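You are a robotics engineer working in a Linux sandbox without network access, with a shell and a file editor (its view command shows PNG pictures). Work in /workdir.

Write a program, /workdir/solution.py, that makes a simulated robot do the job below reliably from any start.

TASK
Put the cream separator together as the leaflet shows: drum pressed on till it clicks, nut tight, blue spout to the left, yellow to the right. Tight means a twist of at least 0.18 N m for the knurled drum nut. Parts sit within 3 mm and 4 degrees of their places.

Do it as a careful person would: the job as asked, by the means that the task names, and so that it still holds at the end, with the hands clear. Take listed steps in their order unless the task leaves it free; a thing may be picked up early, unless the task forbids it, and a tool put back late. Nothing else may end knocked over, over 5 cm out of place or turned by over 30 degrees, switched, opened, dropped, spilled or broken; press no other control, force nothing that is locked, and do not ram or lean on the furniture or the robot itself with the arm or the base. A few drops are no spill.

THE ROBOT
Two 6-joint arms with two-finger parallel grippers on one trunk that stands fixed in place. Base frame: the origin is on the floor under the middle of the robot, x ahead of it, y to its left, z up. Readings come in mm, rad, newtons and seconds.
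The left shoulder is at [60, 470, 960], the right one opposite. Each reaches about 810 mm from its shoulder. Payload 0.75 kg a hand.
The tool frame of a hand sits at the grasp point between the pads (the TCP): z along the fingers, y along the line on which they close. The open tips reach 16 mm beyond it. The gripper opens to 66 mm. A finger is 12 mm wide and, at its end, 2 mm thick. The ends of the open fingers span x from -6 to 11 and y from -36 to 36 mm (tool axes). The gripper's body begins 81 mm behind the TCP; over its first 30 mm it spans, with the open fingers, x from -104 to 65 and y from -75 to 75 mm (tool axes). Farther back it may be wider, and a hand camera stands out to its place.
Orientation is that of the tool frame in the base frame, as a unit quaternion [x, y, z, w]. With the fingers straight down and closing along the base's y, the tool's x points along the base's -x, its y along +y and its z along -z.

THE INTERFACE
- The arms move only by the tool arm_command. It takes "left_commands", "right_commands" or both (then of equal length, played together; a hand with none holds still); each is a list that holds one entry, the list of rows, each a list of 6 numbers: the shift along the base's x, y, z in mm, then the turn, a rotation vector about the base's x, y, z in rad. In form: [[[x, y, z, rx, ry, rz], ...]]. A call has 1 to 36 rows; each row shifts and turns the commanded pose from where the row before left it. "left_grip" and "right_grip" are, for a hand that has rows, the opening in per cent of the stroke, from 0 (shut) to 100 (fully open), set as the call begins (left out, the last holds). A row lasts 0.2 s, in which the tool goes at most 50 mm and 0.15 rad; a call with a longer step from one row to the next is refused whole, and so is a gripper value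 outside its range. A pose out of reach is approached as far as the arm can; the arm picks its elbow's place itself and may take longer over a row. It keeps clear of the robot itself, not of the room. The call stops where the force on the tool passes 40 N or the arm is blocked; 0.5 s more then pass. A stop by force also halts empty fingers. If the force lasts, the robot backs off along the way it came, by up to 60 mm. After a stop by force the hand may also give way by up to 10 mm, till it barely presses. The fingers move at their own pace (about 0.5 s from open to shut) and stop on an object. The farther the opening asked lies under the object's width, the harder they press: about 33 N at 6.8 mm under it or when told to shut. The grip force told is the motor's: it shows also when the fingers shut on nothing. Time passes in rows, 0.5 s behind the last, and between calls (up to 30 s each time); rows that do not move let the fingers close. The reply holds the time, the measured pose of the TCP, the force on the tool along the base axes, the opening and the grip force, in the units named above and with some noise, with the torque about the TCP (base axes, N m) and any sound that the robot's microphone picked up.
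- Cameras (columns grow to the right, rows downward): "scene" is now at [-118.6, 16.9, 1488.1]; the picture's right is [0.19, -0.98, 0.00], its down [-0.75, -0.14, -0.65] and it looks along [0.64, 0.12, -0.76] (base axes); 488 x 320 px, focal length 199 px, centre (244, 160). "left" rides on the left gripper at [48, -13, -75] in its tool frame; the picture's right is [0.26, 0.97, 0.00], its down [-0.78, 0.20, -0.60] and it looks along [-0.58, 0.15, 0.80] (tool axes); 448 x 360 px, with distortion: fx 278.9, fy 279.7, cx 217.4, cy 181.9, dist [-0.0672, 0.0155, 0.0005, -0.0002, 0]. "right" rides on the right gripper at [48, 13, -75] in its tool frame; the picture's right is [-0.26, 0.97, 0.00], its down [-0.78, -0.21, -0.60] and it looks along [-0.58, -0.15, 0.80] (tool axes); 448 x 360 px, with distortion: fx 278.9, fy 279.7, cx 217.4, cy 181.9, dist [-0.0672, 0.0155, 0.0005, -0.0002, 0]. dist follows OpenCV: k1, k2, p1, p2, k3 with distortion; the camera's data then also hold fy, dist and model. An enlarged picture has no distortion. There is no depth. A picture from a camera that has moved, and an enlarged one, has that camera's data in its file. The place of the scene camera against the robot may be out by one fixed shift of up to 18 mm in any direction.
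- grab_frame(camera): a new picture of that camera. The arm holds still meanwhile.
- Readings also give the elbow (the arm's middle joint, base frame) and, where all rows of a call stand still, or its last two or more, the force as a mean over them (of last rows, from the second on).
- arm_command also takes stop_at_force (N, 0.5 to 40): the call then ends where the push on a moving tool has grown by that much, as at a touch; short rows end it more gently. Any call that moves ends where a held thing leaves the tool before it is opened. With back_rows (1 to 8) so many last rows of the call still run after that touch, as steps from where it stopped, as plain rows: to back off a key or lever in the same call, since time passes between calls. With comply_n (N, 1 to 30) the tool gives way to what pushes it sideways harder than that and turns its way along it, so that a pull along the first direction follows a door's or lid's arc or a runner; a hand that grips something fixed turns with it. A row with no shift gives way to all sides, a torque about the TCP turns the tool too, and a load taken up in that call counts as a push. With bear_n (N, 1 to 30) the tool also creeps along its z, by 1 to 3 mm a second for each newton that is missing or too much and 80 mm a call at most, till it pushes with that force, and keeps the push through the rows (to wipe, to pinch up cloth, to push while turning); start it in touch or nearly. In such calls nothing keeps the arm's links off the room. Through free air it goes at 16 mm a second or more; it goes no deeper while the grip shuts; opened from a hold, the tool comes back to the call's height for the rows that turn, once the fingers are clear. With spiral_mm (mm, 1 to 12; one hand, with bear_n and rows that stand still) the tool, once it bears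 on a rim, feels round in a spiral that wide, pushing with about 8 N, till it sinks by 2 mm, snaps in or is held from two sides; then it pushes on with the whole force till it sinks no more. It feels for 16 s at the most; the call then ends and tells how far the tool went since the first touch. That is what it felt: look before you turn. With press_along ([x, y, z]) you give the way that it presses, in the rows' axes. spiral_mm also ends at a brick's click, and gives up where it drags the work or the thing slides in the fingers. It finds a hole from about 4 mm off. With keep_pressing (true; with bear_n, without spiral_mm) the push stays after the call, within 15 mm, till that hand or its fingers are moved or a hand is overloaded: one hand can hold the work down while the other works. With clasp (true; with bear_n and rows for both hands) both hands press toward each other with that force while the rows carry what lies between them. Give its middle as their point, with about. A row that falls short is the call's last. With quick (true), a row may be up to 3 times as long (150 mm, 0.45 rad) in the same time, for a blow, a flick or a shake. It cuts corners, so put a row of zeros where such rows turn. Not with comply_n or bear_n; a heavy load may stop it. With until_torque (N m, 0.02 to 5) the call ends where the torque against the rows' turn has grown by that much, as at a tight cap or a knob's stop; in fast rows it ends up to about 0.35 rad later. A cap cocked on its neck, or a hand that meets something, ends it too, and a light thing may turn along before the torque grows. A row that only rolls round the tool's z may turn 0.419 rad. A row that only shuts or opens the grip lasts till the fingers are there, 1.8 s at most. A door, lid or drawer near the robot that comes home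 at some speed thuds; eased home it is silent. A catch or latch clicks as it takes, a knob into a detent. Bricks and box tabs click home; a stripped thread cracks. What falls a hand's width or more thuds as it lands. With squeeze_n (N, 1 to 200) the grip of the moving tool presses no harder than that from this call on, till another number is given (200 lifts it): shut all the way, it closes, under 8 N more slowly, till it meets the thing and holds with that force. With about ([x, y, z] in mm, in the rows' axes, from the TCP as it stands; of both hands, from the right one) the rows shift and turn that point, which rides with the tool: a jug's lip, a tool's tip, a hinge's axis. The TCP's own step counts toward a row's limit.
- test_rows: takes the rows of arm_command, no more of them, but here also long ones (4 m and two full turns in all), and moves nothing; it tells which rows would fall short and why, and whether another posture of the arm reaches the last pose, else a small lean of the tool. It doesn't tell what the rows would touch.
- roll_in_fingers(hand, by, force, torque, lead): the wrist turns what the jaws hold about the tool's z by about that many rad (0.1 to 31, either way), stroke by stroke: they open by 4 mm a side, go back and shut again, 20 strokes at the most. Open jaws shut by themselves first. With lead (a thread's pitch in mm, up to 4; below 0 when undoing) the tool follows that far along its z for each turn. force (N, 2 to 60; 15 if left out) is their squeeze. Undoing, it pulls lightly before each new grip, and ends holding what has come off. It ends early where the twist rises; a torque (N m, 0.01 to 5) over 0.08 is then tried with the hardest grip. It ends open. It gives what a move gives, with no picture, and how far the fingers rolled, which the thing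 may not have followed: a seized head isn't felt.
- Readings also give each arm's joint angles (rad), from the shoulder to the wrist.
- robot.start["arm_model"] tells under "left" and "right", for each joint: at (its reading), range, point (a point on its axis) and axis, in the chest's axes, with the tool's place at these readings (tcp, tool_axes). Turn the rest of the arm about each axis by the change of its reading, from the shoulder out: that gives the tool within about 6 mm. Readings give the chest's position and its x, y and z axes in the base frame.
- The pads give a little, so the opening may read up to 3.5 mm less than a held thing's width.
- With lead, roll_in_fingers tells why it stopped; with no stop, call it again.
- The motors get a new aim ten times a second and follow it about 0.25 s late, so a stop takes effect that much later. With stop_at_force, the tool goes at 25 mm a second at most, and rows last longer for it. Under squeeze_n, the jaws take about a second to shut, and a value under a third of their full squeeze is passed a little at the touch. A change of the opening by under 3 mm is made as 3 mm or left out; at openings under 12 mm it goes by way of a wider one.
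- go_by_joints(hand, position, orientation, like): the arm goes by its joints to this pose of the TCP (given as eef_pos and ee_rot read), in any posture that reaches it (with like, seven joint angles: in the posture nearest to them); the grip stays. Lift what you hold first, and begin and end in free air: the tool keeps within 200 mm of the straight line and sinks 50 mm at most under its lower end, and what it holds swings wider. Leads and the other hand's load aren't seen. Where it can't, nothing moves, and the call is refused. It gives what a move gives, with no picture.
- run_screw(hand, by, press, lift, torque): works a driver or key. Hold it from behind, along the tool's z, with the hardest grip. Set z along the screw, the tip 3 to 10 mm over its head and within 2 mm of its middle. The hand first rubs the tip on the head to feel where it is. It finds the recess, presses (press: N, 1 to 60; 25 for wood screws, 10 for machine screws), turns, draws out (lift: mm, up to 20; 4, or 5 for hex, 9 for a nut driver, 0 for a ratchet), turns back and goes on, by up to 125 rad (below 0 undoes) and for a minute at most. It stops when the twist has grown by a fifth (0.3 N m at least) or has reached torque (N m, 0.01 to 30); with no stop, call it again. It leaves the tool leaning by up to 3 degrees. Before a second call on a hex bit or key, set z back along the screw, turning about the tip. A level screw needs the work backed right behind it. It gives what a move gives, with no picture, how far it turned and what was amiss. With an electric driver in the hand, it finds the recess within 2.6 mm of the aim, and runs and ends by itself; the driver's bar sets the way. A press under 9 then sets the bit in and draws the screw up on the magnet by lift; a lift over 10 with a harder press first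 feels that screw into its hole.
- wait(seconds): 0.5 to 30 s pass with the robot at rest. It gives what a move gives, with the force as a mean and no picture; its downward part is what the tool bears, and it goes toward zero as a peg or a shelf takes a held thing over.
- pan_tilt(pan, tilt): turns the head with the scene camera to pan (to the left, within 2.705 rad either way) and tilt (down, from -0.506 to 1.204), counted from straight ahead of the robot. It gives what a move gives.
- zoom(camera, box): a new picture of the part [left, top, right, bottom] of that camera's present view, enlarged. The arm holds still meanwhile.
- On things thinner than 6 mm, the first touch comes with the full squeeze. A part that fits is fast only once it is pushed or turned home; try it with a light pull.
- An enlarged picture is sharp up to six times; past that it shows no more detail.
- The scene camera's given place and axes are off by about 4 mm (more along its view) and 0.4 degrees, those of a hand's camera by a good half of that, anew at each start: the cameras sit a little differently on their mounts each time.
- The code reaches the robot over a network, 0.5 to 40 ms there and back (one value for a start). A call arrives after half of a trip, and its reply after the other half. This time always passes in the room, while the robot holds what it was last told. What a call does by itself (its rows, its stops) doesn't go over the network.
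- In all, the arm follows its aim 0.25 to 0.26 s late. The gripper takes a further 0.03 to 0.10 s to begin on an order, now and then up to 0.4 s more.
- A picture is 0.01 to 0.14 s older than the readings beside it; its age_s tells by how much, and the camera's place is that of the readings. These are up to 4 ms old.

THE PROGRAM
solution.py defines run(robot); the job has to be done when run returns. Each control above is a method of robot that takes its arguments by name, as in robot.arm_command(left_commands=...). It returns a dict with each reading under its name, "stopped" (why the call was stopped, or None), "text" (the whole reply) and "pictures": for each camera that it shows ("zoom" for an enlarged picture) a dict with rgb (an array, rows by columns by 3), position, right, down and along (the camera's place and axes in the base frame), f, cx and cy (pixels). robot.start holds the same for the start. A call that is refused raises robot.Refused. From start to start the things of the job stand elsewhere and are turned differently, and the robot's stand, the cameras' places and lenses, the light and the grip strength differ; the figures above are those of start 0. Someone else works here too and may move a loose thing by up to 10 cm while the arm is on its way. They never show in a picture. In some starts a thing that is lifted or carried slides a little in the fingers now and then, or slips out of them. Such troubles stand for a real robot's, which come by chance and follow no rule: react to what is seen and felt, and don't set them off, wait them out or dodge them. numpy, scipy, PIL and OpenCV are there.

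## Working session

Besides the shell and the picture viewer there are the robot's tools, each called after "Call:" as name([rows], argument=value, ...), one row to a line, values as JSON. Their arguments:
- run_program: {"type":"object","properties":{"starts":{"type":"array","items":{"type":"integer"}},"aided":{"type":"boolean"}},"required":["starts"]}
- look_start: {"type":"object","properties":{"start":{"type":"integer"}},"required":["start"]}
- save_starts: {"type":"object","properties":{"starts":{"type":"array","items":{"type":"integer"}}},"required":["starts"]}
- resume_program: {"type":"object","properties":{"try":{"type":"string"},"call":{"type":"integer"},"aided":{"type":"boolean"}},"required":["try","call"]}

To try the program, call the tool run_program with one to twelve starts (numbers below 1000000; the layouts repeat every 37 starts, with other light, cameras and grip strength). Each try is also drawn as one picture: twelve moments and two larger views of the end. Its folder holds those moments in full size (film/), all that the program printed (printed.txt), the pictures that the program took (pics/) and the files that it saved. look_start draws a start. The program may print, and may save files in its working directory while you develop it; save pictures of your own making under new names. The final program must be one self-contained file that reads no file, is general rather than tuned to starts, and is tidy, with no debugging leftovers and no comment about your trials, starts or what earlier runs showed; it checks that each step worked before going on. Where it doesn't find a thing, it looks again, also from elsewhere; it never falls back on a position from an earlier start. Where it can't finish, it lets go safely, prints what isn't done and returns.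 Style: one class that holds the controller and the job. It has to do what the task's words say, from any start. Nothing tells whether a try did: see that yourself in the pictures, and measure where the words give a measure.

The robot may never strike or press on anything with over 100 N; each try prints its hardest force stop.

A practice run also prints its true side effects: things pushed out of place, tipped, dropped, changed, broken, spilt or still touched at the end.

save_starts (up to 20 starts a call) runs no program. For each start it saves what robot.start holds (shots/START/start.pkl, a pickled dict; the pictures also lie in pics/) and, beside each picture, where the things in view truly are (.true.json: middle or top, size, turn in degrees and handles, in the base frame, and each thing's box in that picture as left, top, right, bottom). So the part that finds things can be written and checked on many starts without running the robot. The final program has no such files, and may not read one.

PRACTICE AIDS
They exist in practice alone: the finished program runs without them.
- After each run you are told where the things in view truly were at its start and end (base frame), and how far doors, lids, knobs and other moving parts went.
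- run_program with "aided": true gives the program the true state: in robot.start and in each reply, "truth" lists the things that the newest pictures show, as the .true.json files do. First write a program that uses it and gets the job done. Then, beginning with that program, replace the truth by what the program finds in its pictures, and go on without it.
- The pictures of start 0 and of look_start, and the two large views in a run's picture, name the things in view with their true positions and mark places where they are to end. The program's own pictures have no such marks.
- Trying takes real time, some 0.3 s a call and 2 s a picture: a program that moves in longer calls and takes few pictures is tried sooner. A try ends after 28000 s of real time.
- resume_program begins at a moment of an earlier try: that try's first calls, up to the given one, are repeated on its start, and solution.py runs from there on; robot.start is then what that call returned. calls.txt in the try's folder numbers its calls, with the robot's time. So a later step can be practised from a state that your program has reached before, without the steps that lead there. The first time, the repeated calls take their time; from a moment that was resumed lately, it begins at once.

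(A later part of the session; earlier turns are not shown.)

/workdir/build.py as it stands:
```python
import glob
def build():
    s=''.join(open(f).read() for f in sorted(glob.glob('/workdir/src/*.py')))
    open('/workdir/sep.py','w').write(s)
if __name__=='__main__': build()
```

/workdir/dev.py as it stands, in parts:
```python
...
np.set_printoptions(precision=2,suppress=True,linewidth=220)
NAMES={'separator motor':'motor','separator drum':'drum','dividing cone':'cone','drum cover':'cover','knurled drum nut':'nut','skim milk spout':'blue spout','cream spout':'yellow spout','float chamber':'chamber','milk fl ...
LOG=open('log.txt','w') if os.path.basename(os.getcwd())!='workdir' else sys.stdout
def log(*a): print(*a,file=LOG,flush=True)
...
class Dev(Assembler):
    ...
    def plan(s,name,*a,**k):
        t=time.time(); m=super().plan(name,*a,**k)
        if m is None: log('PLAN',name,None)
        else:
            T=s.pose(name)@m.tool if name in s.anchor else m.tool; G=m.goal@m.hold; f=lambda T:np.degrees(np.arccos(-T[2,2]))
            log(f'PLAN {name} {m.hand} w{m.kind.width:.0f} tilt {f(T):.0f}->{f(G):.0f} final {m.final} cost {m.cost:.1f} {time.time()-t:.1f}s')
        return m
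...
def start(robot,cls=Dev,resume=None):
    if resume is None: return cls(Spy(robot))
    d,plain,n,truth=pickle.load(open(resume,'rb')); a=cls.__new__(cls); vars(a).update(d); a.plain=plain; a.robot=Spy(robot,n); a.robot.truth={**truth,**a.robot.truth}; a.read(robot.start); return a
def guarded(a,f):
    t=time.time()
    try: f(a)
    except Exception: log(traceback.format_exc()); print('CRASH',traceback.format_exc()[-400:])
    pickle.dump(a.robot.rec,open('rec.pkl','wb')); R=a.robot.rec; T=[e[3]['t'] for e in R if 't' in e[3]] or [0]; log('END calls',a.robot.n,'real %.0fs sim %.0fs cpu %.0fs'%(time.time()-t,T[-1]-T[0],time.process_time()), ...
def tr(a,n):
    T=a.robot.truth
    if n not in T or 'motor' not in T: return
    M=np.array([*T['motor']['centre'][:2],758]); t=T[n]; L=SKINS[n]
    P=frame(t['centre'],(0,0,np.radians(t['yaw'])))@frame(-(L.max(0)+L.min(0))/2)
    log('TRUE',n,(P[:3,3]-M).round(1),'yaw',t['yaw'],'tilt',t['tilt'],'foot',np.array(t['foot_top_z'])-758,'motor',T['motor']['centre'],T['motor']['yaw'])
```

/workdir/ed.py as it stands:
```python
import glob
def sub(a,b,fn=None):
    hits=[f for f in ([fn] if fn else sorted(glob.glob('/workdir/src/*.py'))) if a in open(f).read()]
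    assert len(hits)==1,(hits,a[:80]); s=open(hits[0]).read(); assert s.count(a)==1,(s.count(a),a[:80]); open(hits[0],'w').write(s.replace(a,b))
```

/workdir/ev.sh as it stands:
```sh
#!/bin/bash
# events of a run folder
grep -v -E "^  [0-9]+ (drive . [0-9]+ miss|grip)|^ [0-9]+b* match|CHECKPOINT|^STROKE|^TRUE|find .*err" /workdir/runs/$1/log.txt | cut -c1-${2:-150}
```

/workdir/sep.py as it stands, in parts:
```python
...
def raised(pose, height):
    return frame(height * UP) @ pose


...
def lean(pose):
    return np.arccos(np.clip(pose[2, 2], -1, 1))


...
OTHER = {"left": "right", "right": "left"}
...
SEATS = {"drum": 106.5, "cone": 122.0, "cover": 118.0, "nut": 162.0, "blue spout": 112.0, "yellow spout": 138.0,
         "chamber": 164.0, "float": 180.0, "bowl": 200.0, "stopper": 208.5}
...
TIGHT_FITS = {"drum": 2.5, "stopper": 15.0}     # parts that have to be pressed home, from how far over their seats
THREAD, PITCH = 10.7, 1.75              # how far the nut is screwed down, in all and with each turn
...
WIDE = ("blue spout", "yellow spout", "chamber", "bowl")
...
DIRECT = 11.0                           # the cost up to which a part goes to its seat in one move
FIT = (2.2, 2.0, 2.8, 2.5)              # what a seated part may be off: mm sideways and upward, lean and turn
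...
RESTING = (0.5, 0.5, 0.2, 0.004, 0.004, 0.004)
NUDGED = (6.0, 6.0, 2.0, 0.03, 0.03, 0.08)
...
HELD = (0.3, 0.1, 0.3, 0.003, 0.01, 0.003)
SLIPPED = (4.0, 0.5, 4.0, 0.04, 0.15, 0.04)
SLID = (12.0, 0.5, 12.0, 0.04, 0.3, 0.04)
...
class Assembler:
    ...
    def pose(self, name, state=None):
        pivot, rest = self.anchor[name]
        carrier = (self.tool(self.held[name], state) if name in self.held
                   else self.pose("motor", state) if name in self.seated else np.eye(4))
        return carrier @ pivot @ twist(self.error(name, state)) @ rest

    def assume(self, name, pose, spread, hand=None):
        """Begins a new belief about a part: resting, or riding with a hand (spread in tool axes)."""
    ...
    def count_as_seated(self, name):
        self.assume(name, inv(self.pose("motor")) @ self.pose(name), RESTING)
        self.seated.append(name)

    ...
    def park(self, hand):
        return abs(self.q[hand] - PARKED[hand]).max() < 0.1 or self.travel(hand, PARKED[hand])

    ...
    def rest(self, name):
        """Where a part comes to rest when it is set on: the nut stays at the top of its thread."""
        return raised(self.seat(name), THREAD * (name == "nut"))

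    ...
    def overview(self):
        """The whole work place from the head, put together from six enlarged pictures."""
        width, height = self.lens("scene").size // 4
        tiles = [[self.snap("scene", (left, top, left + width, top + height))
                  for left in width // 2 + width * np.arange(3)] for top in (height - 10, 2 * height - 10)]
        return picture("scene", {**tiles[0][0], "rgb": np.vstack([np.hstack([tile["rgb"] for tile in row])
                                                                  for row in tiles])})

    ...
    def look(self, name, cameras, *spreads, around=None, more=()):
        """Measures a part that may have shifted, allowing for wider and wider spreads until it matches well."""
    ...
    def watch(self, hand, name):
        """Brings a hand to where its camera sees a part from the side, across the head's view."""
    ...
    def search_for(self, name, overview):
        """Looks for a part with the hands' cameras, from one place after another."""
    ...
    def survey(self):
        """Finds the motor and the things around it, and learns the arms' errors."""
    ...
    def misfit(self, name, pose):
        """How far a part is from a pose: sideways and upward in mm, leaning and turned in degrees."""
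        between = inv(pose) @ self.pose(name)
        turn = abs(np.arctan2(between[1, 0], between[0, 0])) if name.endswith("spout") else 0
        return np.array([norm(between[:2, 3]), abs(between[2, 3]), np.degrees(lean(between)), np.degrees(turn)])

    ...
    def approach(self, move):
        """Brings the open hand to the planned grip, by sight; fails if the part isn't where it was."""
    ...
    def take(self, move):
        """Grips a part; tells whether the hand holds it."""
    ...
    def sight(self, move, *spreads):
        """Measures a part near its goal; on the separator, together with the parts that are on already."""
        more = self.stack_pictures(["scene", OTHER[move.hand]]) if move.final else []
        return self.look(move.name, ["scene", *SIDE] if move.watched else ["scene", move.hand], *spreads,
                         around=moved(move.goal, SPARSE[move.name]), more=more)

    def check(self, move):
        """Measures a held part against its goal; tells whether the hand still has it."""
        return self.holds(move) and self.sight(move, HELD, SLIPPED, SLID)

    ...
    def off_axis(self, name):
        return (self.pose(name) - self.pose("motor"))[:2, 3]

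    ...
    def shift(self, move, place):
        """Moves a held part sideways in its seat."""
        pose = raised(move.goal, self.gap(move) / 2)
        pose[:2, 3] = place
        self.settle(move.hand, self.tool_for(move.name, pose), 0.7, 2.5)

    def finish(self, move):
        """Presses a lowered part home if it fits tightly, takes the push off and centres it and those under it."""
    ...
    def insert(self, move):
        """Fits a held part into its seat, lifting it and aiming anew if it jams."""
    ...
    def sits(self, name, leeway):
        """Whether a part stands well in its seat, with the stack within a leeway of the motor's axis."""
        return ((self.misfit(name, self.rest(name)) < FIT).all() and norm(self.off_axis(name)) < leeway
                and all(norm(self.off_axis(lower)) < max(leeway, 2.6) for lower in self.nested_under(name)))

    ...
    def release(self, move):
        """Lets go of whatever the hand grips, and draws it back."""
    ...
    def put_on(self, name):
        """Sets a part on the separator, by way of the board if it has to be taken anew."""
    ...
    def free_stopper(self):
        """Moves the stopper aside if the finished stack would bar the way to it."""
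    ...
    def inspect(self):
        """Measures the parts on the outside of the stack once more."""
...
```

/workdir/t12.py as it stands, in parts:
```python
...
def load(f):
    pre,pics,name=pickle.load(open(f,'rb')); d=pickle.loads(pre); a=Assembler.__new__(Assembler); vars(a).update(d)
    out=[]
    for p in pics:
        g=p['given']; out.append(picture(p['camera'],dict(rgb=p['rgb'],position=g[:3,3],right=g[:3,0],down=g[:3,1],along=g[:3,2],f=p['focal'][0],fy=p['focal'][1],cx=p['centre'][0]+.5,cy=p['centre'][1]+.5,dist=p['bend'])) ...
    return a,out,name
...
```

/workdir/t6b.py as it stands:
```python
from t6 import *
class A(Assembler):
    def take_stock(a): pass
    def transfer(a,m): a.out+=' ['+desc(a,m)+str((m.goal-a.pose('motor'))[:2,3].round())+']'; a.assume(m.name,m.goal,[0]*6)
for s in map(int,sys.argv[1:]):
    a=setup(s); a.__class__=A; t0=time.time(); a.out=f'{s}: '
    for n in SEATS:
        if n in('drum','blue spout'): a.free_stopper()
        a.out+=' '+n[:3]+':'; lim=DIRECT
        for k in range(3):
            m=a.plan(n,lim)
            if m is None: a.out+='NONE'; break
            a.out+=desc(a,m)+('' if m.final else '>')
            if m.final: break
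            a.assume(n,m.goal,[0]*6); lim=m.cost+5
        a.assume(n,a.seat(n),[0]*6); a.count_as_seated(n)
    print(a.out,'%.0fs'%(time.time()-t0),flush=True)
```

```bash
cd /workdir && PYTHONPATH=. python - <<'E'
from ed import sub
sub('''        return (self.misfit(name, self.rest(name))[:3] < (4, TIGHT_FITS.get(name, 0) + 3, 5)).all()
''','''        limits = (4, TIGHT_FITS[name] + 3, 5) if name in TIGHT_FITS else (4, *FIT[1:3])
        return (self.misfit(name, self.rest(name))[:3] < limits).all()
''')
E
python build.py; cat > t22.py <<'E'
"""replay a look with the staged spreads"""
from t12 import *
a,pics,name=load(sys.argv[1]); M=a.pose('motor')
class B(Assembler):
    def focus(s,c,p): return [x for x in pics if x.camera==c][0]
    def match(s,p,n):
        t=time.time(); q=super().match(p,n); print(np.round(q,2),(s.pose(n)-M)[:3,3].round(1),'%.1f'%np.degrees(lean(s.pose(n))),'%.1fs'%(time.time()-t)); return q
a.__class__=B
print(a.look(name,[p.camera for p in pics],HELD,SLIPPED,SLID),(a.pose(name)-M)[:3,3].round(1))
E
export OMP_NUM_THREADS=1; python t22.py runs/035_start53/ov/0048.pkl; python t22.py runs/035_start53/ov/0051.pkl; (python t6b.py $(seq 0 18) > /tmp/a.txt & python t6b.py $(seq 19 36) > /tmp/b.txt; wait); cat /tmp/a.txt /tmp/b.txt | sed 's/dru:.*flo:/flo:/' | cut -c1-200
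```

```text
[0.4  0.16] [-166.6  -63.2   15.1] 0.6 0.2s
[0.39 0.36] [-166.2  -63.6   15.1] 0.9 0.2s
[0.79 0.71] [-167.1  -60.1   -0.7] 0.3 0.2s
True [-167.1  -60.1   -0.7]
[0.21 0.42] [-164.8  -57.2   14.3] 0.7 0.1s
[0.43 0.43] [-165.6  -61.8   13.9] 3.4 0.2s
[0.78 0.67] [-167.1  -60.    -0.9] 2.4 0.1s
True [-167.1  -60.    -0.9]
0:  flo:L43/38c2 bow:L4/38c1 sto:L44/60c7 3s
1:  [L9/30-75c23@57[-165.  270.]] flo:L43/8c8>R43/15c0 bow:L4/15c8>R4/8c0 sto:R12/40c1 7s
2:  flo:L43/38c2 bow:L4/38c1 sto:R12/60c16s-48E 8s
3:  flo:L43/0c8>R43/23c0 bow:L4/45c3 sto:L12/75c8E 2s
4:  flo:L43/38c2 bow:L4/38c2 sto:L44/60c5 2s
5:  [L44/65c17[-190.  300.]] flo:L43/0c8>R43/23c0 bow:L4/0c8>R4/23c0 sto:R44/45c1 6s
6:  flo:L43/0c8>R43/30c0 bow:L4/8c9>R4/30c1 sto:L12/50c13>R44/55c3 7s
7:  [L12/45c12[-40. 180.]] flo:L43/0c8>R43/23c0 bow:L4/8c8>R4/23c0 sto:R12/55c3 7s
8:  [L12/25c11[-90. 180.]] flo:L43/38c2 bow:L4/38c2 sto:R12/55c2 8s
9:  flo:L43/38c2 bow:L4/38c2 sto:L12/65c5 2s
10:  flo:L43/38c2 bow:L4/38c2 sto:R44/70c8 2s
11:  flo:L43/38c2 bow:L4/38c2 sto:L44/55c7 2s
12:  flo:L43/38c2 bow:L4/38c2 sto:L12/65c8s24 6s
13:  [L12/35c11[-190.  -90.]] flo:L43/38c2 bow:L4/38c1 sto:R12/60c2 7s
14:  [L44/55c18[-140. -180.]] flo:L43/38c2 bow:L4/38c1 sto:R12/60c3 5s
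15:  [L12/45c13[-90. 120.]] flo:L43/38c2 bow:L4/38c1 sto:R12/55c3 6s
16:  [R12/65c21s-24[-190. -180.]] flo:L43/30c1 bow:L4/30c1 sto:L12/65c4 6s
17:  flo:L43/23c1 bow:L4/23c0 sto:L9/42c20LY@46>L44/28-65c3 11s
18:  flo:L43/38c2 bow:L4/38c1 sto:L12/65c4 2s
19:  flo:L43/30c1 bow:L4/30c1 sto:L12/65c8s-16 3s
20:  flo:NONE bow:L4/8c10>R4/45c3 sto:L12/30c15>R44/65c6 12s
21:  flo:L43/38c2 bow:L4/38c2 sto:L44/50c8 2s
22:  [L12/60c21s32[ 10. 210.]] flo:L43/30c2 bow:L4/30c1 sto:L12/60c2 5s
23:  flo:L43/38c2 bow:L4/38c1 sto:L44/60c5 2s
24:  flo:L43/30c2 bow:L4/30c1 sto:L12/60c4s8 2s
25:  [R9/30c17LY@42[-115. -330.]] flo:R43/38c1 bow:L4/0c8>R4/8c0 sto:R44/28-65c3 7s
26:  flo:L43/38c2 bow:L4/38c2 sto:L44/60c5 2s
27:  flo:L43/38c2 bow:L4/38c2 sto:L12/65c5s8 2s
28:  flo:L43/0c8>R43/30c0 bow:L4/0c9>R4/30c1 sto:L44/70c12 8s
29:  flo:L43/38c2 bow:L4/38c2 sto:L44/65c6 2s
30:  flo:L43/0c8>R43/15c0 bow:L4/8c8>R4/8c0 sto:L44/55c15>R44/35c1 8s
31:  flo:L43/38c2 bow:L4/38c1 sto:R12/60c12s48 8s
32:  flo:L43/30c2 bow:L4/30c1 sto:L44/55c3 2s
33:  flo:L43/0c8>R43/30c0 bow:L4/0c9>R4/30c1 sto:L44/70c13 7s
34:  [L12/55c20s-18E[-90. 210.]] flo:L43/0c8>R43/23c0 bow:L4/45c3 sto:R12/45c1 6s
35:  flo:L43/0c8>R43/23c0 bow:L4/45c3 sto:R12/70c12s-6E 6s
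36:  flo:L43/38c2 bow:L4/38c2 sto:L12/65c5 2s
```

```bash
cd /workdir && PYTHONPATH=. python - <<'E'
from ed import sub
sub('''        return [(seat, 0)]
''','''        return [(seat, 0), (raised(seat, FLOAT_DROP), 5)] if name == "float" else [(seat, 0)]
''')
sub('''THREAD, PITCH''','''FLOAT_DROP = 4.0                        # how far the float may fall where the fingers can't follow it
THREAD, PITCH''')
sub('''RELEASED = (1.0, 1.0, 2.0,''','''RELEASED = (1.0, 1.0, 2.5,''')
sub('''            if move is None and self.search_for(name, self.overview()):
''','''            if move is None and name in self.anchor and self.sits(name, 3.0):
                return self.count_as_seated(name)
            if move is None and self.search_for(name, self.overview()):
''')
sub('''                self.count_as_seated(name)
                return
''','''                return self.count_as_seated(name)
''')
E
python build.py; OMP_NUM_THREADS=1 python t6b.py 20; grep -n "CHECKPOINT" runs/035_start62/log.txt; ls runs/035_start62/*.pkl
cat > solution.py <<'E'
import sys; sys.path.insert(0,'/workdir')
from dev import *
def trs(a): a.overview(); [tr(a,n) for n in a.seated[4:]]; log('EST',[(n,a.off_axis(n).round(1)) for n in a.seated[4:]])
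def job(a):
    a.put_on('float'); trs(a)
    for k in range(2):
        a.assume('float',a.pose('float'),RESTING); a.put_on('float'); trs(a)
    a.put_on('bowl'); trs(a)
    # deliberate shear
    a.assume('bowl',a.pose('bowl'),RESTING); m=a.plan('bowl',DIRECT); a.approach(m); a.watch(OTHER[m.hand],'bowl'); a.take(m); a.check(m)
    for d in(3,6): a.shift(m,a.pose('motor')[:2,3]+(0.5*d,-d)); a.check(m); log('EST',[(n,a.off_axis(n).round(1)) for n in a.seated[4:]]); [tr(a,n) for n in a.seated[4:]]
    a.finish(m); a.release(m); a.sight(m,RESTING,NUDGED); log('SITS',a.sits('bowl',1.4)); a.count_as_seated('bowl'); trs(a)
def run(robot): guarded(start(robot,Dev,'/workdir/runs/035_start62/ck_flo643.pkl'),job)
E
```

```text
20:  dru:R14/45c2 con:R22/45c3 cov:R35/52c3 nut:R29/45c2 blu:R3/15c10>R3/45c2 yel:R3/45c4 cha:R3/45c4 flo:L43/52c13 bow:L4/8c10>R4/45c3 sto:L12/30c15>R44/65c6 9s
32:CHECKPOINT dru36 call 37
70:CHECKPOINT con81 call 82
101:CHECKPOINT cov123 call 124
136:CHECKPOINT nut169 call 170
162:CHECKPOINT tighten call 200
473:CHECKPOINT blu494 call 495
508:CHECKPOINT yel540 call 541
545:CHECKPOINT cha587 call 588
588:CHECKPOINT flo643 call 644
625:CHECKPOINT bow691 call 692
648:CHECKPOINT bow720 call 721
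736:CHECKPOINT bow828 call 829
779:CHECKPOINT sto884 call 885
813:CHECKPOINT sto921 call 922
840:CHECKPOINT sto954 call 955
870:CHECKPOINT sto989 call 990
898:CHECKPOINT sto1022 call 1023
runs/035_start62/ck_blu494.pkl
runs/035_start62/ck_bow691.pkl
runs/035_start62/ck_bow720.pkl
runs/035_start62/ck_bow828.pkl
runs/035_start62/ck_cha587.pkl
runs/035_start62/ck_con81.pkl
runs/035_start62/ck_cov123.pkl
runs/035_start62/ck_dru36.pkl
runs/035_start62/ck_flo643.pkl
runs/035_start62/ck_nut169.pkl
runs/035_start62/ck_sto1022.pkl
runs/035_start62/ck_sto884.pkl
runs/035_start62/ck_sto921.pkl
runs/035_start62/ck_sto954.pkl
runs/035_start62/ck_sto989.pkl
runs/035_start62/ck_tighten.pkl
runs/035_start62/ck_yel540.pkl
runs/035_start62/rec.pkl
```

```bash
cd /workdir && PYTHONPATH=. python - <<'E'
from ed import sub
sub('''        riders = self.seated[list(SEATS).index(WIDE[0]):]
''','''        riders = [name for name in self.seated if name in (*WIDE, "float", "stopper")]
''')
E
python build.py
cat > solution.py <<'E'
import sys; sys.path.insert(0,'/workdir')
from dev import *
def est(a): log('EST',[(n[:3],a.off_axis(n).round(1)) for n in a.seated]); log('TRU',[(n[:3],np.subtract(a.robot.truth[n]['centre'],a.robot.truth['motor']['centre'])[:2]-(0,{'blue spout':40,'yellow spout':-33}.get(n,0)),a.robot.truth[n]['yaw']) for n in a.seated])
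def trs(a): a.overview(); est(a)
def job(a):
    a.survey(); a.free_stopper()
    for n in('blue spout','yellow spout','chamber','float'): a.put_on(n)
    trs(a); a.assume('float',a.pose('float'),RESTING); a.put_on('float'); trs(a)
    a.put_on('bowl'); trs(a)
    a.assume('bowl',a.pose('bowl'),RESTING); m=a.plan('bowl',DIRECT); a.approach(m); a.watch(OTHER[m.hand],'bowl'); a.take(m); a.check(m)
    for d in(3,6): a.shift(m,a.pose('motor')[:2,3]+(0.5*d,-d)); a.check(m); est(a)
    a.finish(m); a.release(m); a.sight(m,RESTING,NUDGED); log('SITS',a.sits('bowl',1.4)); a.count_as_seated('bowl'); trs(a)
    a.put_on('stopper'); a.inspect(); a.park('left'); a.park('right'); trs(a)
def run(robot): guarded(start(robot),job)
E
```

```text
(no output)
```

Call:
run_program(starts=[62,51,57,53], aided=true)

```text
start 62: the program ran to its end; ended at 605 s after 675 calls; force stops 0; side effects: none; picture: runs/036_start62/film.png
truly, at the start (base frame, mm): dividing cone middle [350.0, -162.0, 775.0], turned -90.0 degrees; drum cover middle [350.0, -248.0, 780.0], turned -90.0 degrees; skim milk spout middle [555.0, -365.0, 774.0], turned 0.0 degrees; cream spout middle [351.0, -416.0, 774.0], turned -20.0 degrees; float chamber middle [370.0, 47.0, 779.0], turned -90.0 degrees; milk float middle [321.0, 171.0, 769.0], turned 133.0 degrees; separator bowl middle [530.0, 173.0, 800.0], turned -90.0 degrees; milk stopper middle [483.0, 43.0, 767.0], turned -94.0 degrees; separator drum middle [350.0, -75.0, 792.0], turned -90.0 degrees; knurled drum nut middle [440.0, -250.0, 764.0], turned -90.0 degrees; separator motor middle [515.0, -125.0, 820.0], turned -90.0 degrees; dairy board middle [465.0, -125.0, 764.0], turned -90.0 degrees
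truly, at the end (base frame, mm): dividing cone middle [350.0, -162.0, 775.0], turned -90.0 degrees; drum cover middle [350.0, -248.0, 780.0], turned -90.0 degrees; skim milk spout middle [518.0, -86.0, 886.0], turned 176.0 degrees; cream spout middle [517.0, -159.0, 912.0], turned 2.0 degrees; float chamber middle [515.0, -125.0, 943.0], turned -123.0 degrees; separator bowl middle [515.0, -124.0, 1000.0], turned -108.0 degrees; milk stopper middle [514.0, -124.0, 1018.0], turned 89.0 degrees; separator drum middle [350.0, -75.0, 792.0], turned -90.0 degrees; knurled drum nut middle [440.0, -250.0, 764.0], turned -90.0 degrees; scrap tray middle [435.0, 545.0, 764.0], turned -90.0 degrees; brass thumb nut middle [340.0, 680.0, 758.0], turned -90.0 degrees; roller guard middle [340.0, 768.0, 754.0], turned -90.0 degrees

start 51: the program ran to its end; ended at 526 s after 643 calls; force stops 0; side effects: none; picture: runs/036_start51/film.png
truly, at the start (base frame, mm): dividing cone middle [350.0, -62.0, 775.0], turned -90.0 degrees; drum cover middle [332.0, -148.0, 780.0], turned -21.0 degrees; skim milk spout middle [555.0, -265.0, 774.0], turned 0.0 degrees; cream spout middle [387.0, -323.0, 774.0], turned -27.0 degrees; float chamber middle [370.0, 147.0, 779.0], turned -90.0 degrees; milk float middle [385.0, 289.0, 769.0], turned 160.0 degrees; separator bowl middle [637.0, 217.0, 799.0], turned -140.0 degrees; milk stopper middle [652.0, 38.0, 802.0], turned -167.0 degrees; separator drum middle [317.0, 15.0, 792.0], turned -176.0 degrees; knurled drum nut middle [412.0, -179.0, 764.0], turned -74.0 degrees; separator motor middle [515.0, -25.0, 820.0], turned -90.0 degrees; dairy board middle [465.0, -25.0, 764.0], turned -90.0 degrees
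truly, at the end (base frame, mm): dividing cone middle [350.0, -62.0, 775.0], turned -90.0 degrees; drum cover middle [332.0, -148.0, 780.0], turned -21.0 degrees; skim milk spout middle [513.0, 15.0, 886.0], turned -179.0 degrees; cream spout middle [514.0, -57.0, 912.0], turned 0.0 degrees; float chamber middle [514.0, -25.0, 943.0], turned -108.0 degrees; separator bowl middle [514.0, -26.0, 1000.0], turned 169.0 degrees; milk stopper middle [514.0, -26.0, 1018.0], turned -90.0 degrees; separator drum middle [317.0, 15.0, 792.0], turned -176.0 degrees; knurled drum nut middle [412.0, -179.0, 764.0], turned -74.0 degrees; scrap tray middle [435.0, 645.0, 764.0], turned -90.0 degrees; brass thumb nut middle [340.0, 780.0, 758.0], turned -90.0 degrees

start 57: the program ran to its end; ended at 346 s after 354 calls; force stops 0; side effects: none; picture: runs/036_start57/film.png
truly, at the start (base frame, mm): dividing cone middle [388.0, -87.0, 773.0], turned -153.0 degrees; drum cover middle [457.0, -187.0, 780.0], turned 80.0 degrees; skim milk spout middle [655.0, -265.0, 774.0], turned 0.0 degrees; cream spout middle [424.0, -334.0, 774.0], turned 7.0 degrees; float chamber middle [470.0, 147.0, 779.0], turned -90.0 degrees; milk float middle [426.0, 321.0, 769.0], turned -22.0 degrees; separator bowl middle [630.0, 273.0, 800.0], turned -90.0 degrees; milk stopper middle [628.0, 158.0, 810.0], turned -179.0 degrees; separator drum middle [457.0, 36.0, 792.0], turned 20.0 degrees; knurled drum nut middle [560.0, -217.0, 764.0], turned -24.0 degrees; separator motor middle [615.0, -25.0, 820.0], turned -90.0 degrees; dairy board middle [565.0, -25.0, 764.0], turned -90.0 degrees
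truly, at the end (base frame, mm): dividing cone middle [388.0, -87.0, 773.0], turned -153.0 degrees; drum cover middle [457.0, -187.0, 780.0], turned 80.0 degrees; skim milk spout middle [615.0, 15.0, 886.0], turned 180.0 degrees; cream spout middle [616.0, -60.0, 912.0], turned 0.0 degrees; float chamber middle [617.0, -26.0, 943.0], turned -110.0 degrees; milk float middle [616.0, -25.0, 949.0], turned -171.0 degrees; separator bowl middle [630.0, 273.0, 800.0], turned -90.0 degrees; milk stopper middle [628.0, 158.0, 810.0], turned -179.0 degrees; separator drum middle [457.0, 36.0, 792.0], turned 20.0 degrees; knurled drum nut middle [560.0, -217.0, 764.0], turned -24.0 degrees; separator motor middle [615.0, -25.0, 820.0], turned -90.0 degrees; dairy board middle [565.0, -25.0, 764.0], turned -90.0 degrees; scrap tray middle [535.0, 645.0, 764.0], turned -90.0 degrees
CRASH last):
  File "/workdir/dev.py", line 98, in guarded
    try: f(a)
         ~^^^
  File "solution.py", line 9, in job
    a.put_on('bowl'); trs(a)
    ~~~~~~~~^^^^^^^^
  File "/workdir/sep.py", line 1620, in put_on
    raise Stuck(f"no hand can bring the {name} to its place" if name in self.anchor
                else f"the {name} was not found")
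sep.Stuck: no hand can bring the bowl to its place

start 53: the program ran to its end; ended at 529 s after 619 calls; force stops 0; side effects: none; picture: runs/036_start53/film.png
truly, at the start (base frame, mm): dividing cone middle [421.0, -62.0, 775.0], turned -130.0 degrees; drum cover middle [553.0, -59.0, 780.0], turned 96.0 degrees; skim milk spout middle [598.0, -216.0, 774.0], turned -2.0 degrees; cream spout middle [440.0, -212.0, 774.0], turned 180.0 degrees; float chamber middle [420.0, 247.0, 779.0], turned -90.0 degrees; milk float middle [429.0, 349.0, 769.0], turned 164.0 degrees; separator bowl middle [585.0, 387.0, 800.0], turned -180.0 degrees; milk stopper middle [670.0, -4.0, 810.0], turned -107.0 degrees; separator drum middle [362.0, 116.0, 792.0], turned -158.0 degrees; knurled drum nut middle [490.0, -50.0, 764.0], turned -90.0 degrees; separator motor middle [565.0, 75.0, 820.0], turned -90.0 degrees; dairy board middle [515.0, 75.0, 764.0], turned -90.0 degrees
truly, at the end (base frame, mm): dividing cone middle [421.0, -62.0, 775.0], turned -130.0 degrees; drum cover middle [553.0, -59.0, 780.0], turned 96.0 degrees; skim milk spout middle [565.0, 115.0, 886.0], turned 180.0 degrees; cream spout middle [564.0, 42.0, 912.0], turned 1.0 degrees; float chamber middle [564.0, 75.0, 943.0], turned -161.0 degrees; separator bowl middle [564.0, 74.0, 1000.0], turned -169.0 degrees; milk stopper middle [565.0, 74.0, 1018.0], turned -88.0 degrees; separator drum middle [362.0, 116.0, 792.0], turned -159.0 degrees; knurled drum nut middle [490.0, -50.0, 764.0], turned -90.0 degrees
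```

```bash
cd /workdir; for s in 62 51 57 53; do echo == $s; ./ev.sh 036_start$s 260 | sed 's/array//g; s/  */ /g'; grep "^TRU " runs/036_start$s/log.txt | sed 's/array//g; s/  */ /g' | cut -c1-220; done
```

```text
== 62
 10 find leaflet 4.5 4s (197.3 -279.0 -7.0 tilt 29.6 6.3 yaw 12.2) 
PLAN stopper left w9 tilt 23->68 final False cost 24.3 4.5s
PLAN stopper right w9 tilt 21->24 final False cost 18.7 5.3s
PLAN blue spout right w3 tilt 0->0 final True cost 0.6 0.1s
TRANSFER blue spout True [0.68 0.43 0.1 0. ]
PLAN yellow spout right w50 tilt 7->8 final True cost 0.4 0.1s
TRANSFER yellow spout True [0.28 0.53 0.33 1.62]
PLAN chamber right w3 tilt 7->8 final True cost 0.1 0.1s
TRANSFER chamber True [0.66 0.74 0.23 0. ]
PLAN float right w43 tilt 37->38 final True cost 0.8 0.1s
TRANSFER float True [0.5 0.34 0.37 0. ]
EST [('blu', ([0.7, 0.1])), ('yel', ([ 0.1, -0.1])), ('cha', ([-0.1, -0.6])), ('flo', ([ 0.4, -0.2]))]
TRU [('blu', ([4., 0.]), 175.0), ('yel', ([1., 0.]), 2.0), ('cha', ([ 0., -1.]), -121.0), ('flo', ([0., 0.]), 103.0)]
PLAN float right w43 tilt 15->15 final True cost 0.1 0.1s
TRANSFER float True [0.38 0.24 0.39 0. ]
EST [('blu', ([0.9, 0.3])), ('yel', ([0.1, 0.6])), ('cha', ([-0.6, 0.8])), ('flo', ([-0.4, 0. ]))]
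TRU [('blu', ([4., 1.]), 175.0), ('yel', ([1., 1.]), 2.0), ('cha', ([-1., 1.]), -121.0), ('flo', ([-1., 0.]), 103.0)]
PLAN bowl left w4 tilt 0->0 final False cost 8.3 0.3s
TRANSFER bowl True 
PLAN bowl right w4 tilt 23->23 final True cost 0.3 0.1s
TRANSFER bowl True [1.17 0.45 0.05 0. ]
EST [('blu', ([0.7, 0.2])), ('yel', ([-0. , 0.6])), ('cha', ([-0.3, 0. ])), ('flo', ([-0. , -0.8])), ('bow', ([ 1. , -0.2]))]
TRU [('blu', ([4., 1.]), 175.0), ('yel', ([1., 1.]), 2.0), ('cha', ([-1., 0.]), -122.0), ('flo', ([-1., -1.]), 103.0), ('bow', ([0., 0.]), -108.0)]
PLAN bowl right w4 tilt 15->15 final True cost 0.1 0.1s
EST [('blu', ([ 1. , -1.1])), ('yel', ([ 0.6, -1.3])), ('cha', ([ 0.9, -2.6])), ('flo', ([ 1.2, -3.4]))]
TRU [('blu', ([4., 0.]), 175.0), ('yel', ([ 2., -1.]), 2.0), ('cha', ([ 0., -3.]), -122.0), ('flo', ([ 1., -3.]), 102.0)]
EST [('blu', ([ 1.7, -1.8])), ('yel', ([ 1.3, -2. ])), ('cha', ([ 2.3, -3.5])), ('flo', ([ 2.6, -4.3]))]
TRU [('blu', ([ 3., -1.]), 176.0), ('yel', ([ 2., -2.]), 2.0), ('cha', ([ 1., -3.]), -123.0), ('flo', ([ 1., -3.]), 102.0)]
SITS False
EST [('blu', ([ 1.3, -1.2])), ('yel', ([ 1., -1.])), ('cha', ([0.5, 0.1])), ('flo', ([ 0.9, -0.8])), ('bow', ([-0.5, 1.3]))]
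TRU [('blu', ([ 3., -1.]), 176.0), ('yel', ([ 2., -1.]), 2.0), ('cha', ([0., 0.]), -123.0), ('flo', ([0., 0.]), 102.0), ('bow', ([0., 1.]), -108.0)]
PLAN stopper right w44 tilt 45->45 final True cost 2.8 0.4s
 route right False 0.3s
 508 TRAVEL False
 route right False 0.3s
 508 TRAVEL False
 508 BRING False
 511 PUT_BACK None
TRANSFER stopper False 
PLAN stopper left w9 tilt 41->41 final False cost 17.7 2.6s
TRANSFER stopper True 
PLAN stopper right w44 tilt 18->18 final False cost 14.6 2.8s
TRANSFER stopper True 
PLAN stopper right w44 tilt 38->55 final True cost 3.1 0.3s
 646 PRESS True
TRANSFER stopper True [0.87 0.54 0.9 0. ]
EST [('blu', ([ 0.5, -1.2])), ('yel', ([ 0.8, -0.9])), ('cha', ([0.5, 0. ])), ('flo', ([ 0.9, -0.5])), ('bow', ([-0.6, 1.6])), ('sto', ([-0.8, 1.4]))]
TRU [('blu', ([ 3., -1.]), 176.0), ('yel', ([ 2., -1.]), 2.0), ('cha', ([0., 0.]), -123.0), ('flo', ([0., 0.]), 102.0), ('bow', ([0., 1.]), -108.0), ('sto', ([-1., 1.]), 89.0)]
END calls 675 real 1107s sim 600s cpu 89s {'grab_frame': (80, 36), 'wait': (11, 14), 'arm_command': (268, 817), 'pan_tilt': (1, 1), 'zoom': (315, 129)}
TRU [('blu', ([4., 0.]), 175.0), ('yel', ([1., 0.]), 2.0), ('cha', ([ 0., -1.]), -121.0), ('flo', ([0., 0.]), 103.0)]
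TRU [('blu', ([4., 1.]), 175.0), ('yel', ([1., 1.]), 2.0), ('cha', ([-1., 1.]), -121.0), ('flo', ([-1., 0.]), 103.0)]
TRU [('blu', ([4., 1.]), 175.0), ('yel', ([1., 1.]), 2.0), ('cha', ([-1., 0.]), -122.0), ('flo', ([-1., -1.]), 103.0), ('bow', ([0., 0.]), -108.0)]
TRU [('blu', ([4., 0.]), 175.0), ('yel', ([ 2., -1.]), 2.0), ('cha', ([ 0., -3.]), -122.0), ('flo', ([ 1., -3.]), 102.0)]
TRU [('blu', ([ 3., -1.]), 176.0), ('yel', ([ 2., -2.]), 2.0), ('cha', ([ 1., -3.]), -123.0), ('flo', ([ 1., -3.]), 102.0)]
TRU [('blu', ([ 3., -1.]), 176.0), ('yel', ([ 2., -1.]), 2.0), ('cha', ([0., 0.]), -123.0), ('flo', ([0., 0.]), 102.0), ('bow', ([0., 1.]), -108.0)]
TRU [('blu', ([ 3., -1.]), 176.0), ('yel', ([ 2., -1.]), 2.0), ('cha', ([0., 0.]), -123.0), ('flo', ([0., 0.]), 102.0), ('bow', ([0., 1.]), -108.0), ('sto', ([-1., 1.]), 89.0)]
== 51
 10 find leaflet 6.8 4s (192.8 -269.1 -7.2 tilt 30.3 -0.6 yaw -0.4) 
PLAN stopper None
PLAN stopper left w44 tilt 50->50 final False cost 17.7 3.7s
TRANSFER stopper True 
PLAN blue spout right w3 tilt 30->30 final True cost 7.2 0.1s
TRANSFER blue spout True [0.72 0.35 0.14 0.41]
PLAN yellow spout right w3 tilt 15->15 final True cost 1.9 0.1s
TRANSFER yellow spout True [0.48 0.52 0.3 0.09]
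PLAN chamber right w3 tilt 37->38 final True cost 0.7 0.1s
TRANSFER chamber True [0.67 0.71 0.27 0. ]
PLAN float left w43 tilt 38->38 final True cost 1.8 0.1s
TRANSFER float True [0.64 0.09 0.24 0. ]
EST [('blu', ([ 0.3, -0.1])), ('yel', ([-0.4, -0.1])), ('cha', ([0.1, 0.5])), ('flo', ([0.2, 0.9]))]
TRU [('blu', ([0., 0.]), 180.0), ('yel', ([-1., 0.]), 0.0), ('cha', ([0., 1.]), -109.0), ('flo', ([0., 1.]), 29.0)]
PLAN float right w43 tilt 30->30 final True cost 0.5 0.1s
TRANSFER float True [0.77 0.05 0.31 0. ]
EST [('blu', ([ 0. , -0.1])), ('yel', ([-0.4, -0.2])), ('cha', ([0.1, 0.6])), ('flo', ([0.8, 0.6]))]
TRU [('blu', ([0., 0.]), 180.0), ('yel', ([-1., 0.]), 0.0), ('cha', ([0., 1.]), -109.0), ('flo', ([1., 1.]), 29.0)]
PLAN bowl left w4 tilt 31->38 final True cost 0.9 0.1s
TRANSFER bowl True [0.14 0.02 0.13 0. ]
EST [('blu', ([ 0.4, -1. ])), ('yel', ([ 0.3, -1.5])), ('cha', ([ 0.8, -0.2])), ('flo', ([ 1.6, -0.3])), ('bow', ([ 0.3, -0. ]))]
TRU [('blu', ([ 0., -1.]), 180.0), ('yel', ([ 0., -2.]), 0.0), ('cha', ([0., 0.]), -108.0), ('flo', ([ 1., -1.]), 30.0), ('bow', ([0., 0.]), 169.0)]
PLAN bowl right w4 tilt 30->30 final True cost 0.7 0.1s
EST [('blu', ([ 1.5, -1.2])), ('yel', ([ 1.3, -1.5])), ('cha', ([ 1.7, -2.7])), ('flo', ([ 2.5, -2.7]))]
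TRU [('blu', ([2., 0.]), 179.0), ('yel', ([ 1., -1.]), -2.0), ('cha', ([ 1., -3.]), -109.0), ('flo', ([ 2., -3.]), 29.0)]
EST [('blu', ([ 1.5, -2.4])), ('yel', ([ 1.6, -2.7])), ('cha', ([ 2.7, -4. ])), ('flo', ([ 3.5, -4.1]))]
TRU [('blu', ([ 1., -1.]), 180.0), ('yel', ([ 1., -3.]), -1.0), ('cha', ([ 2., -4.]), -109.0), ('flo', ([ 3., -5.]), 29.0)]
 504 SETTLE False
SITS False
EST [('blu', ([-1. , -0.3])), ('yel', ([-2.6, -0.3])), ('cha', ([2.6, 1.3])), ('flo', ([3.4, 1.3])), ('bow', ([-2.4, 2.1]))]
TRU [('blu', ([-2., 0.]), -179.0), ('yel', ([-3., 0.]), 0.0), ('cha', ([-3., 1.]), -108.0), ('flo', ([-2., 0.]), 30.0), ('bow', ([-3., 2.]), 169.0)]
PLAN stopper right w44 tilt 60->60 final True cost 3.0 0.3s
 587 PRESS True
TRANSFER stopper True [0.87 1.42 0.6 0. ]
EST [('blu', ([-0.8, -0.3])), ('yel', ([-0.4, 1. ])), ('cha', ([-0.4, 0.3])), ('flo', ([ 2.6, -0.3])), ('bow', ([-0.4, -0.5])), ('sto', ([-0.6, -1. ]))]
TRU [('blu', ([-2., 0.]), -179.0), ('yel', ([-1., 1.]), 0.0), ('cha', ([-1., 0.]), -108.0), ('flo', ([ 0., -1.]), 30.0), ('bow', ([-1., -1.]), 169.0), ('sto', ([-1., -1.]), -90.0)]
END calls 643 real 1073s sim 522s cpu 75s {'grab_frame': (84, 42), 'zoom': (297, 119), 'arm_command': (253, 807), 'wait': (8, 11), 'pan_tilt': (1, 1)}
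TRU [('blu', ([0., 0.]), 180.0), ('yel', ([-1., 0.]), 0.0), ('cha', ([0., 1.]), -109.0), ('flo', ([0., 1.]), 29.0)]
TRU [('blu', ([0., 0.]), 180.0), ('yel', ([-1., 0.]), 0.0), ('cha', ([0., 1.]), -109.0), ('flo', ([1., 1.]), 29.0)]
TRU [('blu', ([ 0., -1.]), 180.0), ('yel', ([ 0., -2.]), 0.0), ('cha', ([0., 0.]), -108.0), ('flo', ([ 1., -1.]), 30.0), ('bow', ([0., 0.]), 169.0)]
TRU [('blu', ([2., 0.]), 179.0), ('yel', ([ 1., -1.]), -2.0), ('cha', ([ 1., -3.]), -109.0), ('flo', ([ 2., -3.]), 29.0)]
TRU [('blu', ([ 1., -1.]), 180.0), ('yel', ([ 1., -3.]), -1.0), ('cha', ([ 2., -4.]), -109.0), ('flo', ([ 3., -5.]), 29.0)]
TRU [('blu', ([-2., 0.]), -179.0), ('yel', ([-3., 0.]), 0.0), ('cha', ([-3., 1.]), -108.0), ('flo', ([-2., 0.]), 30.0), ('bow', ([-3., 2.]), 169.0)]
TRU [('blu', ([-2., 0.]), -179.0), ('yel', ([-1., 1.]), 0.0), ('cha', ([-1., 0.]), -108.0), ('flo', ([ 0., -1.]), 30.0), ('bow', ([-1., -1.]), 169.0), ('sto', ([-1., -1.]), -90.0)]
== 57
 10 find leaflet 5.6 2s (232.0 -247.3 -6.9 tilt 29.6 -6.2 yaw -12.5) 
PLAN stopper left w44 tilt 65->65 final True cost 16.1 3.1s
PLAN blue spout right w3 tilt 15->15 final False cost 10.5 1.0s
 40 APPROACH False
TRANSFER blue spout False 
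 46 ASTRAY ['blue spout'] []
 53 ASTRAY ['blue spout'] []
PLAN blue spout right w3 tilt 30->30 final False cost 11.5 0.4s
TRANSFER blue spout True 
PLAN blue spout right w3 tilt 45->45 final True cost 3.4 0.1s
TRANSFER blue spout True [0.27 0.03 0.07 0.21]
PLAN yellow spout right w3 tilt 45->45 final True cost 4.1 0.1s
TRANSFER yellow spout True [0.63 0.26 0.13 0.15]
PLAN chamber left w3 tilt 0->0 final False cost 12.0 0.6s
TRANSFER chamber True 
PLAN chamber right w3 tilt 45->45 final True cost 4.8 0.1s
TRANSFER chamber True [0.71 0.83 0.54 0. ]
PLAN float left w43 tilt 53->52 final True cost 8.9 0.1s
TRANSFER float True [0.11 0.19 0.16 0. ]
EST [('blu', ([ 0.6, -0.5])), ('yel', ([ 1.2, -2. ])), ('cha', ([ 1.9, -2.6])), ('flo', ([ 1. , -1.2]))]
TRU [('blu', ([0., 0.]), 180.0), ('yel', ([ 1., -2.]), 0.0), ('cha', ([ 2., -3.]), -111.0), ('flo', ([ 1., -1.]), -172.0)]
PLAN float right w43 tilt 45->45 final True cost 3.8 0.1s
TRANSFER float True [0.32 0.1 0.19 0. ]
EST [('blu', ([ 1.2, -1.3])), ('yel', ([ 1.6, -1.7])), ('cha', ([ 1.8, -1.1])), ('flo', ([ 1. , -0.2]))]
TRU [('blu', ([0., 0.]), 180.0), ('yel', ([ 1., -2.]), 0.0), ('cha', ([ 2., -1.]), -110.0), ('flo', ([1., 0.]), -171.0)]
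PLAN bowl None
PLAN bowl None
Traceback (most recent call last):
 File "/workdir/dev.py", line 98, in guarded
 try: f(a)
 ~^^^
 File "solution.py", line 9, in job
 a.put_on('bowl'); trs(a)
 ~~~~~~~~^^^^^^^^
 File "/workdir/sep.py", line 1620, in put_on
 raise Stuck(f"no hand can bring the {name} to its place" if name in self.anchor
sep.Stuck: no hand can bring the bowl to its place

END calls 354 real 501s sim 342s cpu 65s {'arm_command': (132, 329), 'wait': (8, 9), 'zoom': (171, 60), 'pan_tilt': (1, 1), 'grab_frame': (42, 18)}
TRU [('blu', ([0., 0.]), 180.0), ('yel', ([ 1., -2.]), 0.0), ('cha', ([ 2., -3.]), -111.0), ('flo', ([ 1., -1.]), -172.0)]
TRU [('blu', ([0., 0.]), 180.0), ('yel', ([ 1., -2.]), 0.0), ('cha', ([ 2., -1.]), -110.0), ('flo', ([1., 0.]), -171.0)]
== 53
 10 find leaflet 5.3 4s (236.7 -276.9 -7.4 tilt 30.2 -2.8 yaw -4.9) 
PLAN stopper None
PLAN stopper right w12 tilt 65->65 final False cost 20.4 2.2s
TRANSFER stopper True 
PLAN blue spout right w3 tilt 15->15 final False cost 13.2 0.4s
TRANSFER blue spout True 
PLAN blue spout right w3 tilt 45->45 final True cost 4.1 0.1s
TRANSFER blue spout True [0.25 0.01 0.06 0.06]
PLAN yellow spout right w3 tilt 45->45 final True cost 9.6 0.1s
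 181 SETTLE False
 186 SETTLE False
 191 SETTLE False
 196 SETTLE False
TRANSFER yellow spout True [0.71 0.18 0.14 0.04]
PLAN chamber left w3 tilt 22->23 final True cost 1.0 0.1s
TRANSFER chamber True [0.56 0.82 0.27 0. ]
PLAN float left w43 tilt 30->30 final True cost 1.4 0.1s
TRANSFER float True [0.28 0.15 0.22 0. ]
EST [('blu', ([-0.8, -0.6])), ('yel', ([-0.4, -0.7])), ('cha', ([-0.2, -0.2])), ('flo', ([0.1, 0.2]))]
TRU [('blu', ([-1., -1.]), -180.0), ('yel', ([ 0., -1.]), 1.0), ('cha', ([-1., 0.]), -162.0), ('flo', ([0., 0.]), 54.0)]
PLAN float left w43 tilt 30->30 final True cost 0.5 0.1s
TRANSFER float True [0.37 0.05 0.2 0. ]
EST [('blu', ([-0.8, -0.7])), ('yel', ([-0.4, -0.8])), ('cha', ([-0.1, -0.2])), ('flo', ([-0.4, 0.1]))]
TRU [('blu', ([-1., -1.]), -180.0), ('yel', ([-1., -1.]), 1.0), ('cha', ([-1., 0.]), -162.0), ('flo', ([-1., 0.]), 54.0)]
PLAN bowl left w4 tilt 30->30 final True cost 0.8 0.1s
TRANSFER bowl True [0.63 0.14 0.11 0. ]
EST [('blu', ([-0.7, -0.7])), ('yel', ([-0.5, -0.8])), ('cha', ([-0.2, -0.3])), ('flo', ([-0.4, 0.1])), ('bow', ([ 0.1, -0.7]))]
TRU [('blu', ([-1., -1.]), -180.0), ('yel', ([-1., -1.]), 1.0), ('cha', ([-1., 0.]), -162.0), ('flo', ([-1., 0.]), 54.0), ('bow', ([ 0., -1.]), -169.0)]
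PLAN bowl left w4 tilt 30->30 final True cost 0.6 0.1s
EST [('blu', ([ 1.1, -0.6])), ('yel', ([ 2.7, -2.5])), ('cha', ([ 2.7, -2.4])), ('flo', ([ 2.5, -2. ]))]
TRU [('blu', ([ 1., -1.]), 180.0), ('yel', ([ 3., -2.]), 2.0), ('cha', ([ 3., -3.]), -160.0), ('flo', ([ 2., -2.]), 56.0)]
 461 SETTLE False
EST [('blu', ([ 1.1, -0.7])), ('yel', ([ 3.2, -3.4])), ('cha', ([ 3.3, -3.3])), ('flo', ([ 3.1, -2.9]))]
TRU [('blu', ([ 1., -1.]), -180.0), ('yel', ([ 3., -2.]), 2.0), ('cha', ([ 3., -3.]), -160.0), ('flo', ([ 2., -3.]), 56.0)]
SITS True
EST [('blu', ([-0.6, 0.2])), ('yel', ([-1. , -0.4])), ('cha', ([ 0.6, -0.6])), ('flo', ([ 0.4, -0.2])), ('bow', ([ 1.2, -0.6]))]
TRU [('blu', ([0., 0.]), 180.0), ('yel', ([-1., 0.]), 1.0), ('cha', ([ 0., -1.]), -161.0), ('flo', ([0., 0.]), 55.0), ('bow', ([ 1., -1.]), -169.0)]
PLAN stopper left w44 tilt 55->55 final True cost 2.6 0.3s
 588 PRESS True
TRANSFER stopper True [0.39 0.28 0.28 0. ]
EST [('blu', ([-0.2, -0.1])), ('yel', ([-1.4, -0.3])), ('cha', ([-0.8, -0.7])), ('flo', ([-0.8, -0.3])), ('bow', ([-0.4, -1.2])), ('sto', ([-0.2, -1.3]))]
TRU [('blu', ([0., 0.]), 180.0), ('yel', ([-1., 0.]), 1.0), ('cha', ([-1., 0.]), -161.0), ('flo', ([-1., 0.]), 56.0), ('bow', ([-1., -1.]), -169.0), ('sto', ([ 0., -1.]), -88.0)]
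END calls 619 real 986s sim 525s cpu 77s {'pan_tilt': (1, 1), 'arm_command': (237, 693), 'wait': (9, 20), 'grab_frame': (81, 42), 'zoom': (291, 134)}
TRU [('blu', ([-1., -1.]), -180.0), ('yel', ([ 0., -1.]), 1.0), ('cha', ([-1., 0.]), -162.0), ('flo', ([0., 0.]), 54.0)]
TRU [('blu', ([-1., -1.]), -180.0), ('yel', ([-1., -1.]), 1.0), ('cha', ([-1., 0.]), -162.0), ('flo', ([-1., 0.]), 54.0)]
TRU [('blu', ([-1., -1.]), -180.0), ('yel', ([-1., -1.]), 1.0), ('cha', ([-1., 0.]), -162.0), ('flo', ([-1., 0.]), 54.0), ('bow', ([ 0., -1.]), -169.0)]
TRU [('blu', ([ 1., -1.]), 180.0), ('yel', ([ 3., -2.]), 2.0), ('cha', ([ 3., -3.]), -160.0), ('flo', ([ 2., -2.]), 56.0)]
TRU [('blu', ([ 1., -1.]), -180.0), ('yel', ([ 3., -2.]), 2.0), ('cha', ([ 3., -3.]), -160.0), ('flo', ([ 2., -3.]), 56.0)]
TRU [('blu', ([0., 0.]), 180.0), ('yel', ([-1., 0.]), 1.0), ('cha', ([ 0., -1.]), -161.0), ('flo', ([0., 0.]), 55.0), ('bow', ([ 1., -1.]), -169.0)]
TRU [('blu', ([0., 0.]), 180.0), ('yel', ([-1., 0.]), 1.0), ('cha', ([-1., 0.]), -161.0), ('flo', ([-1., 0.]), 56.0), ('bow', ([-1., -1.]), -169.0), ('sto', ([ 0., -1.]), -88.0)]
```

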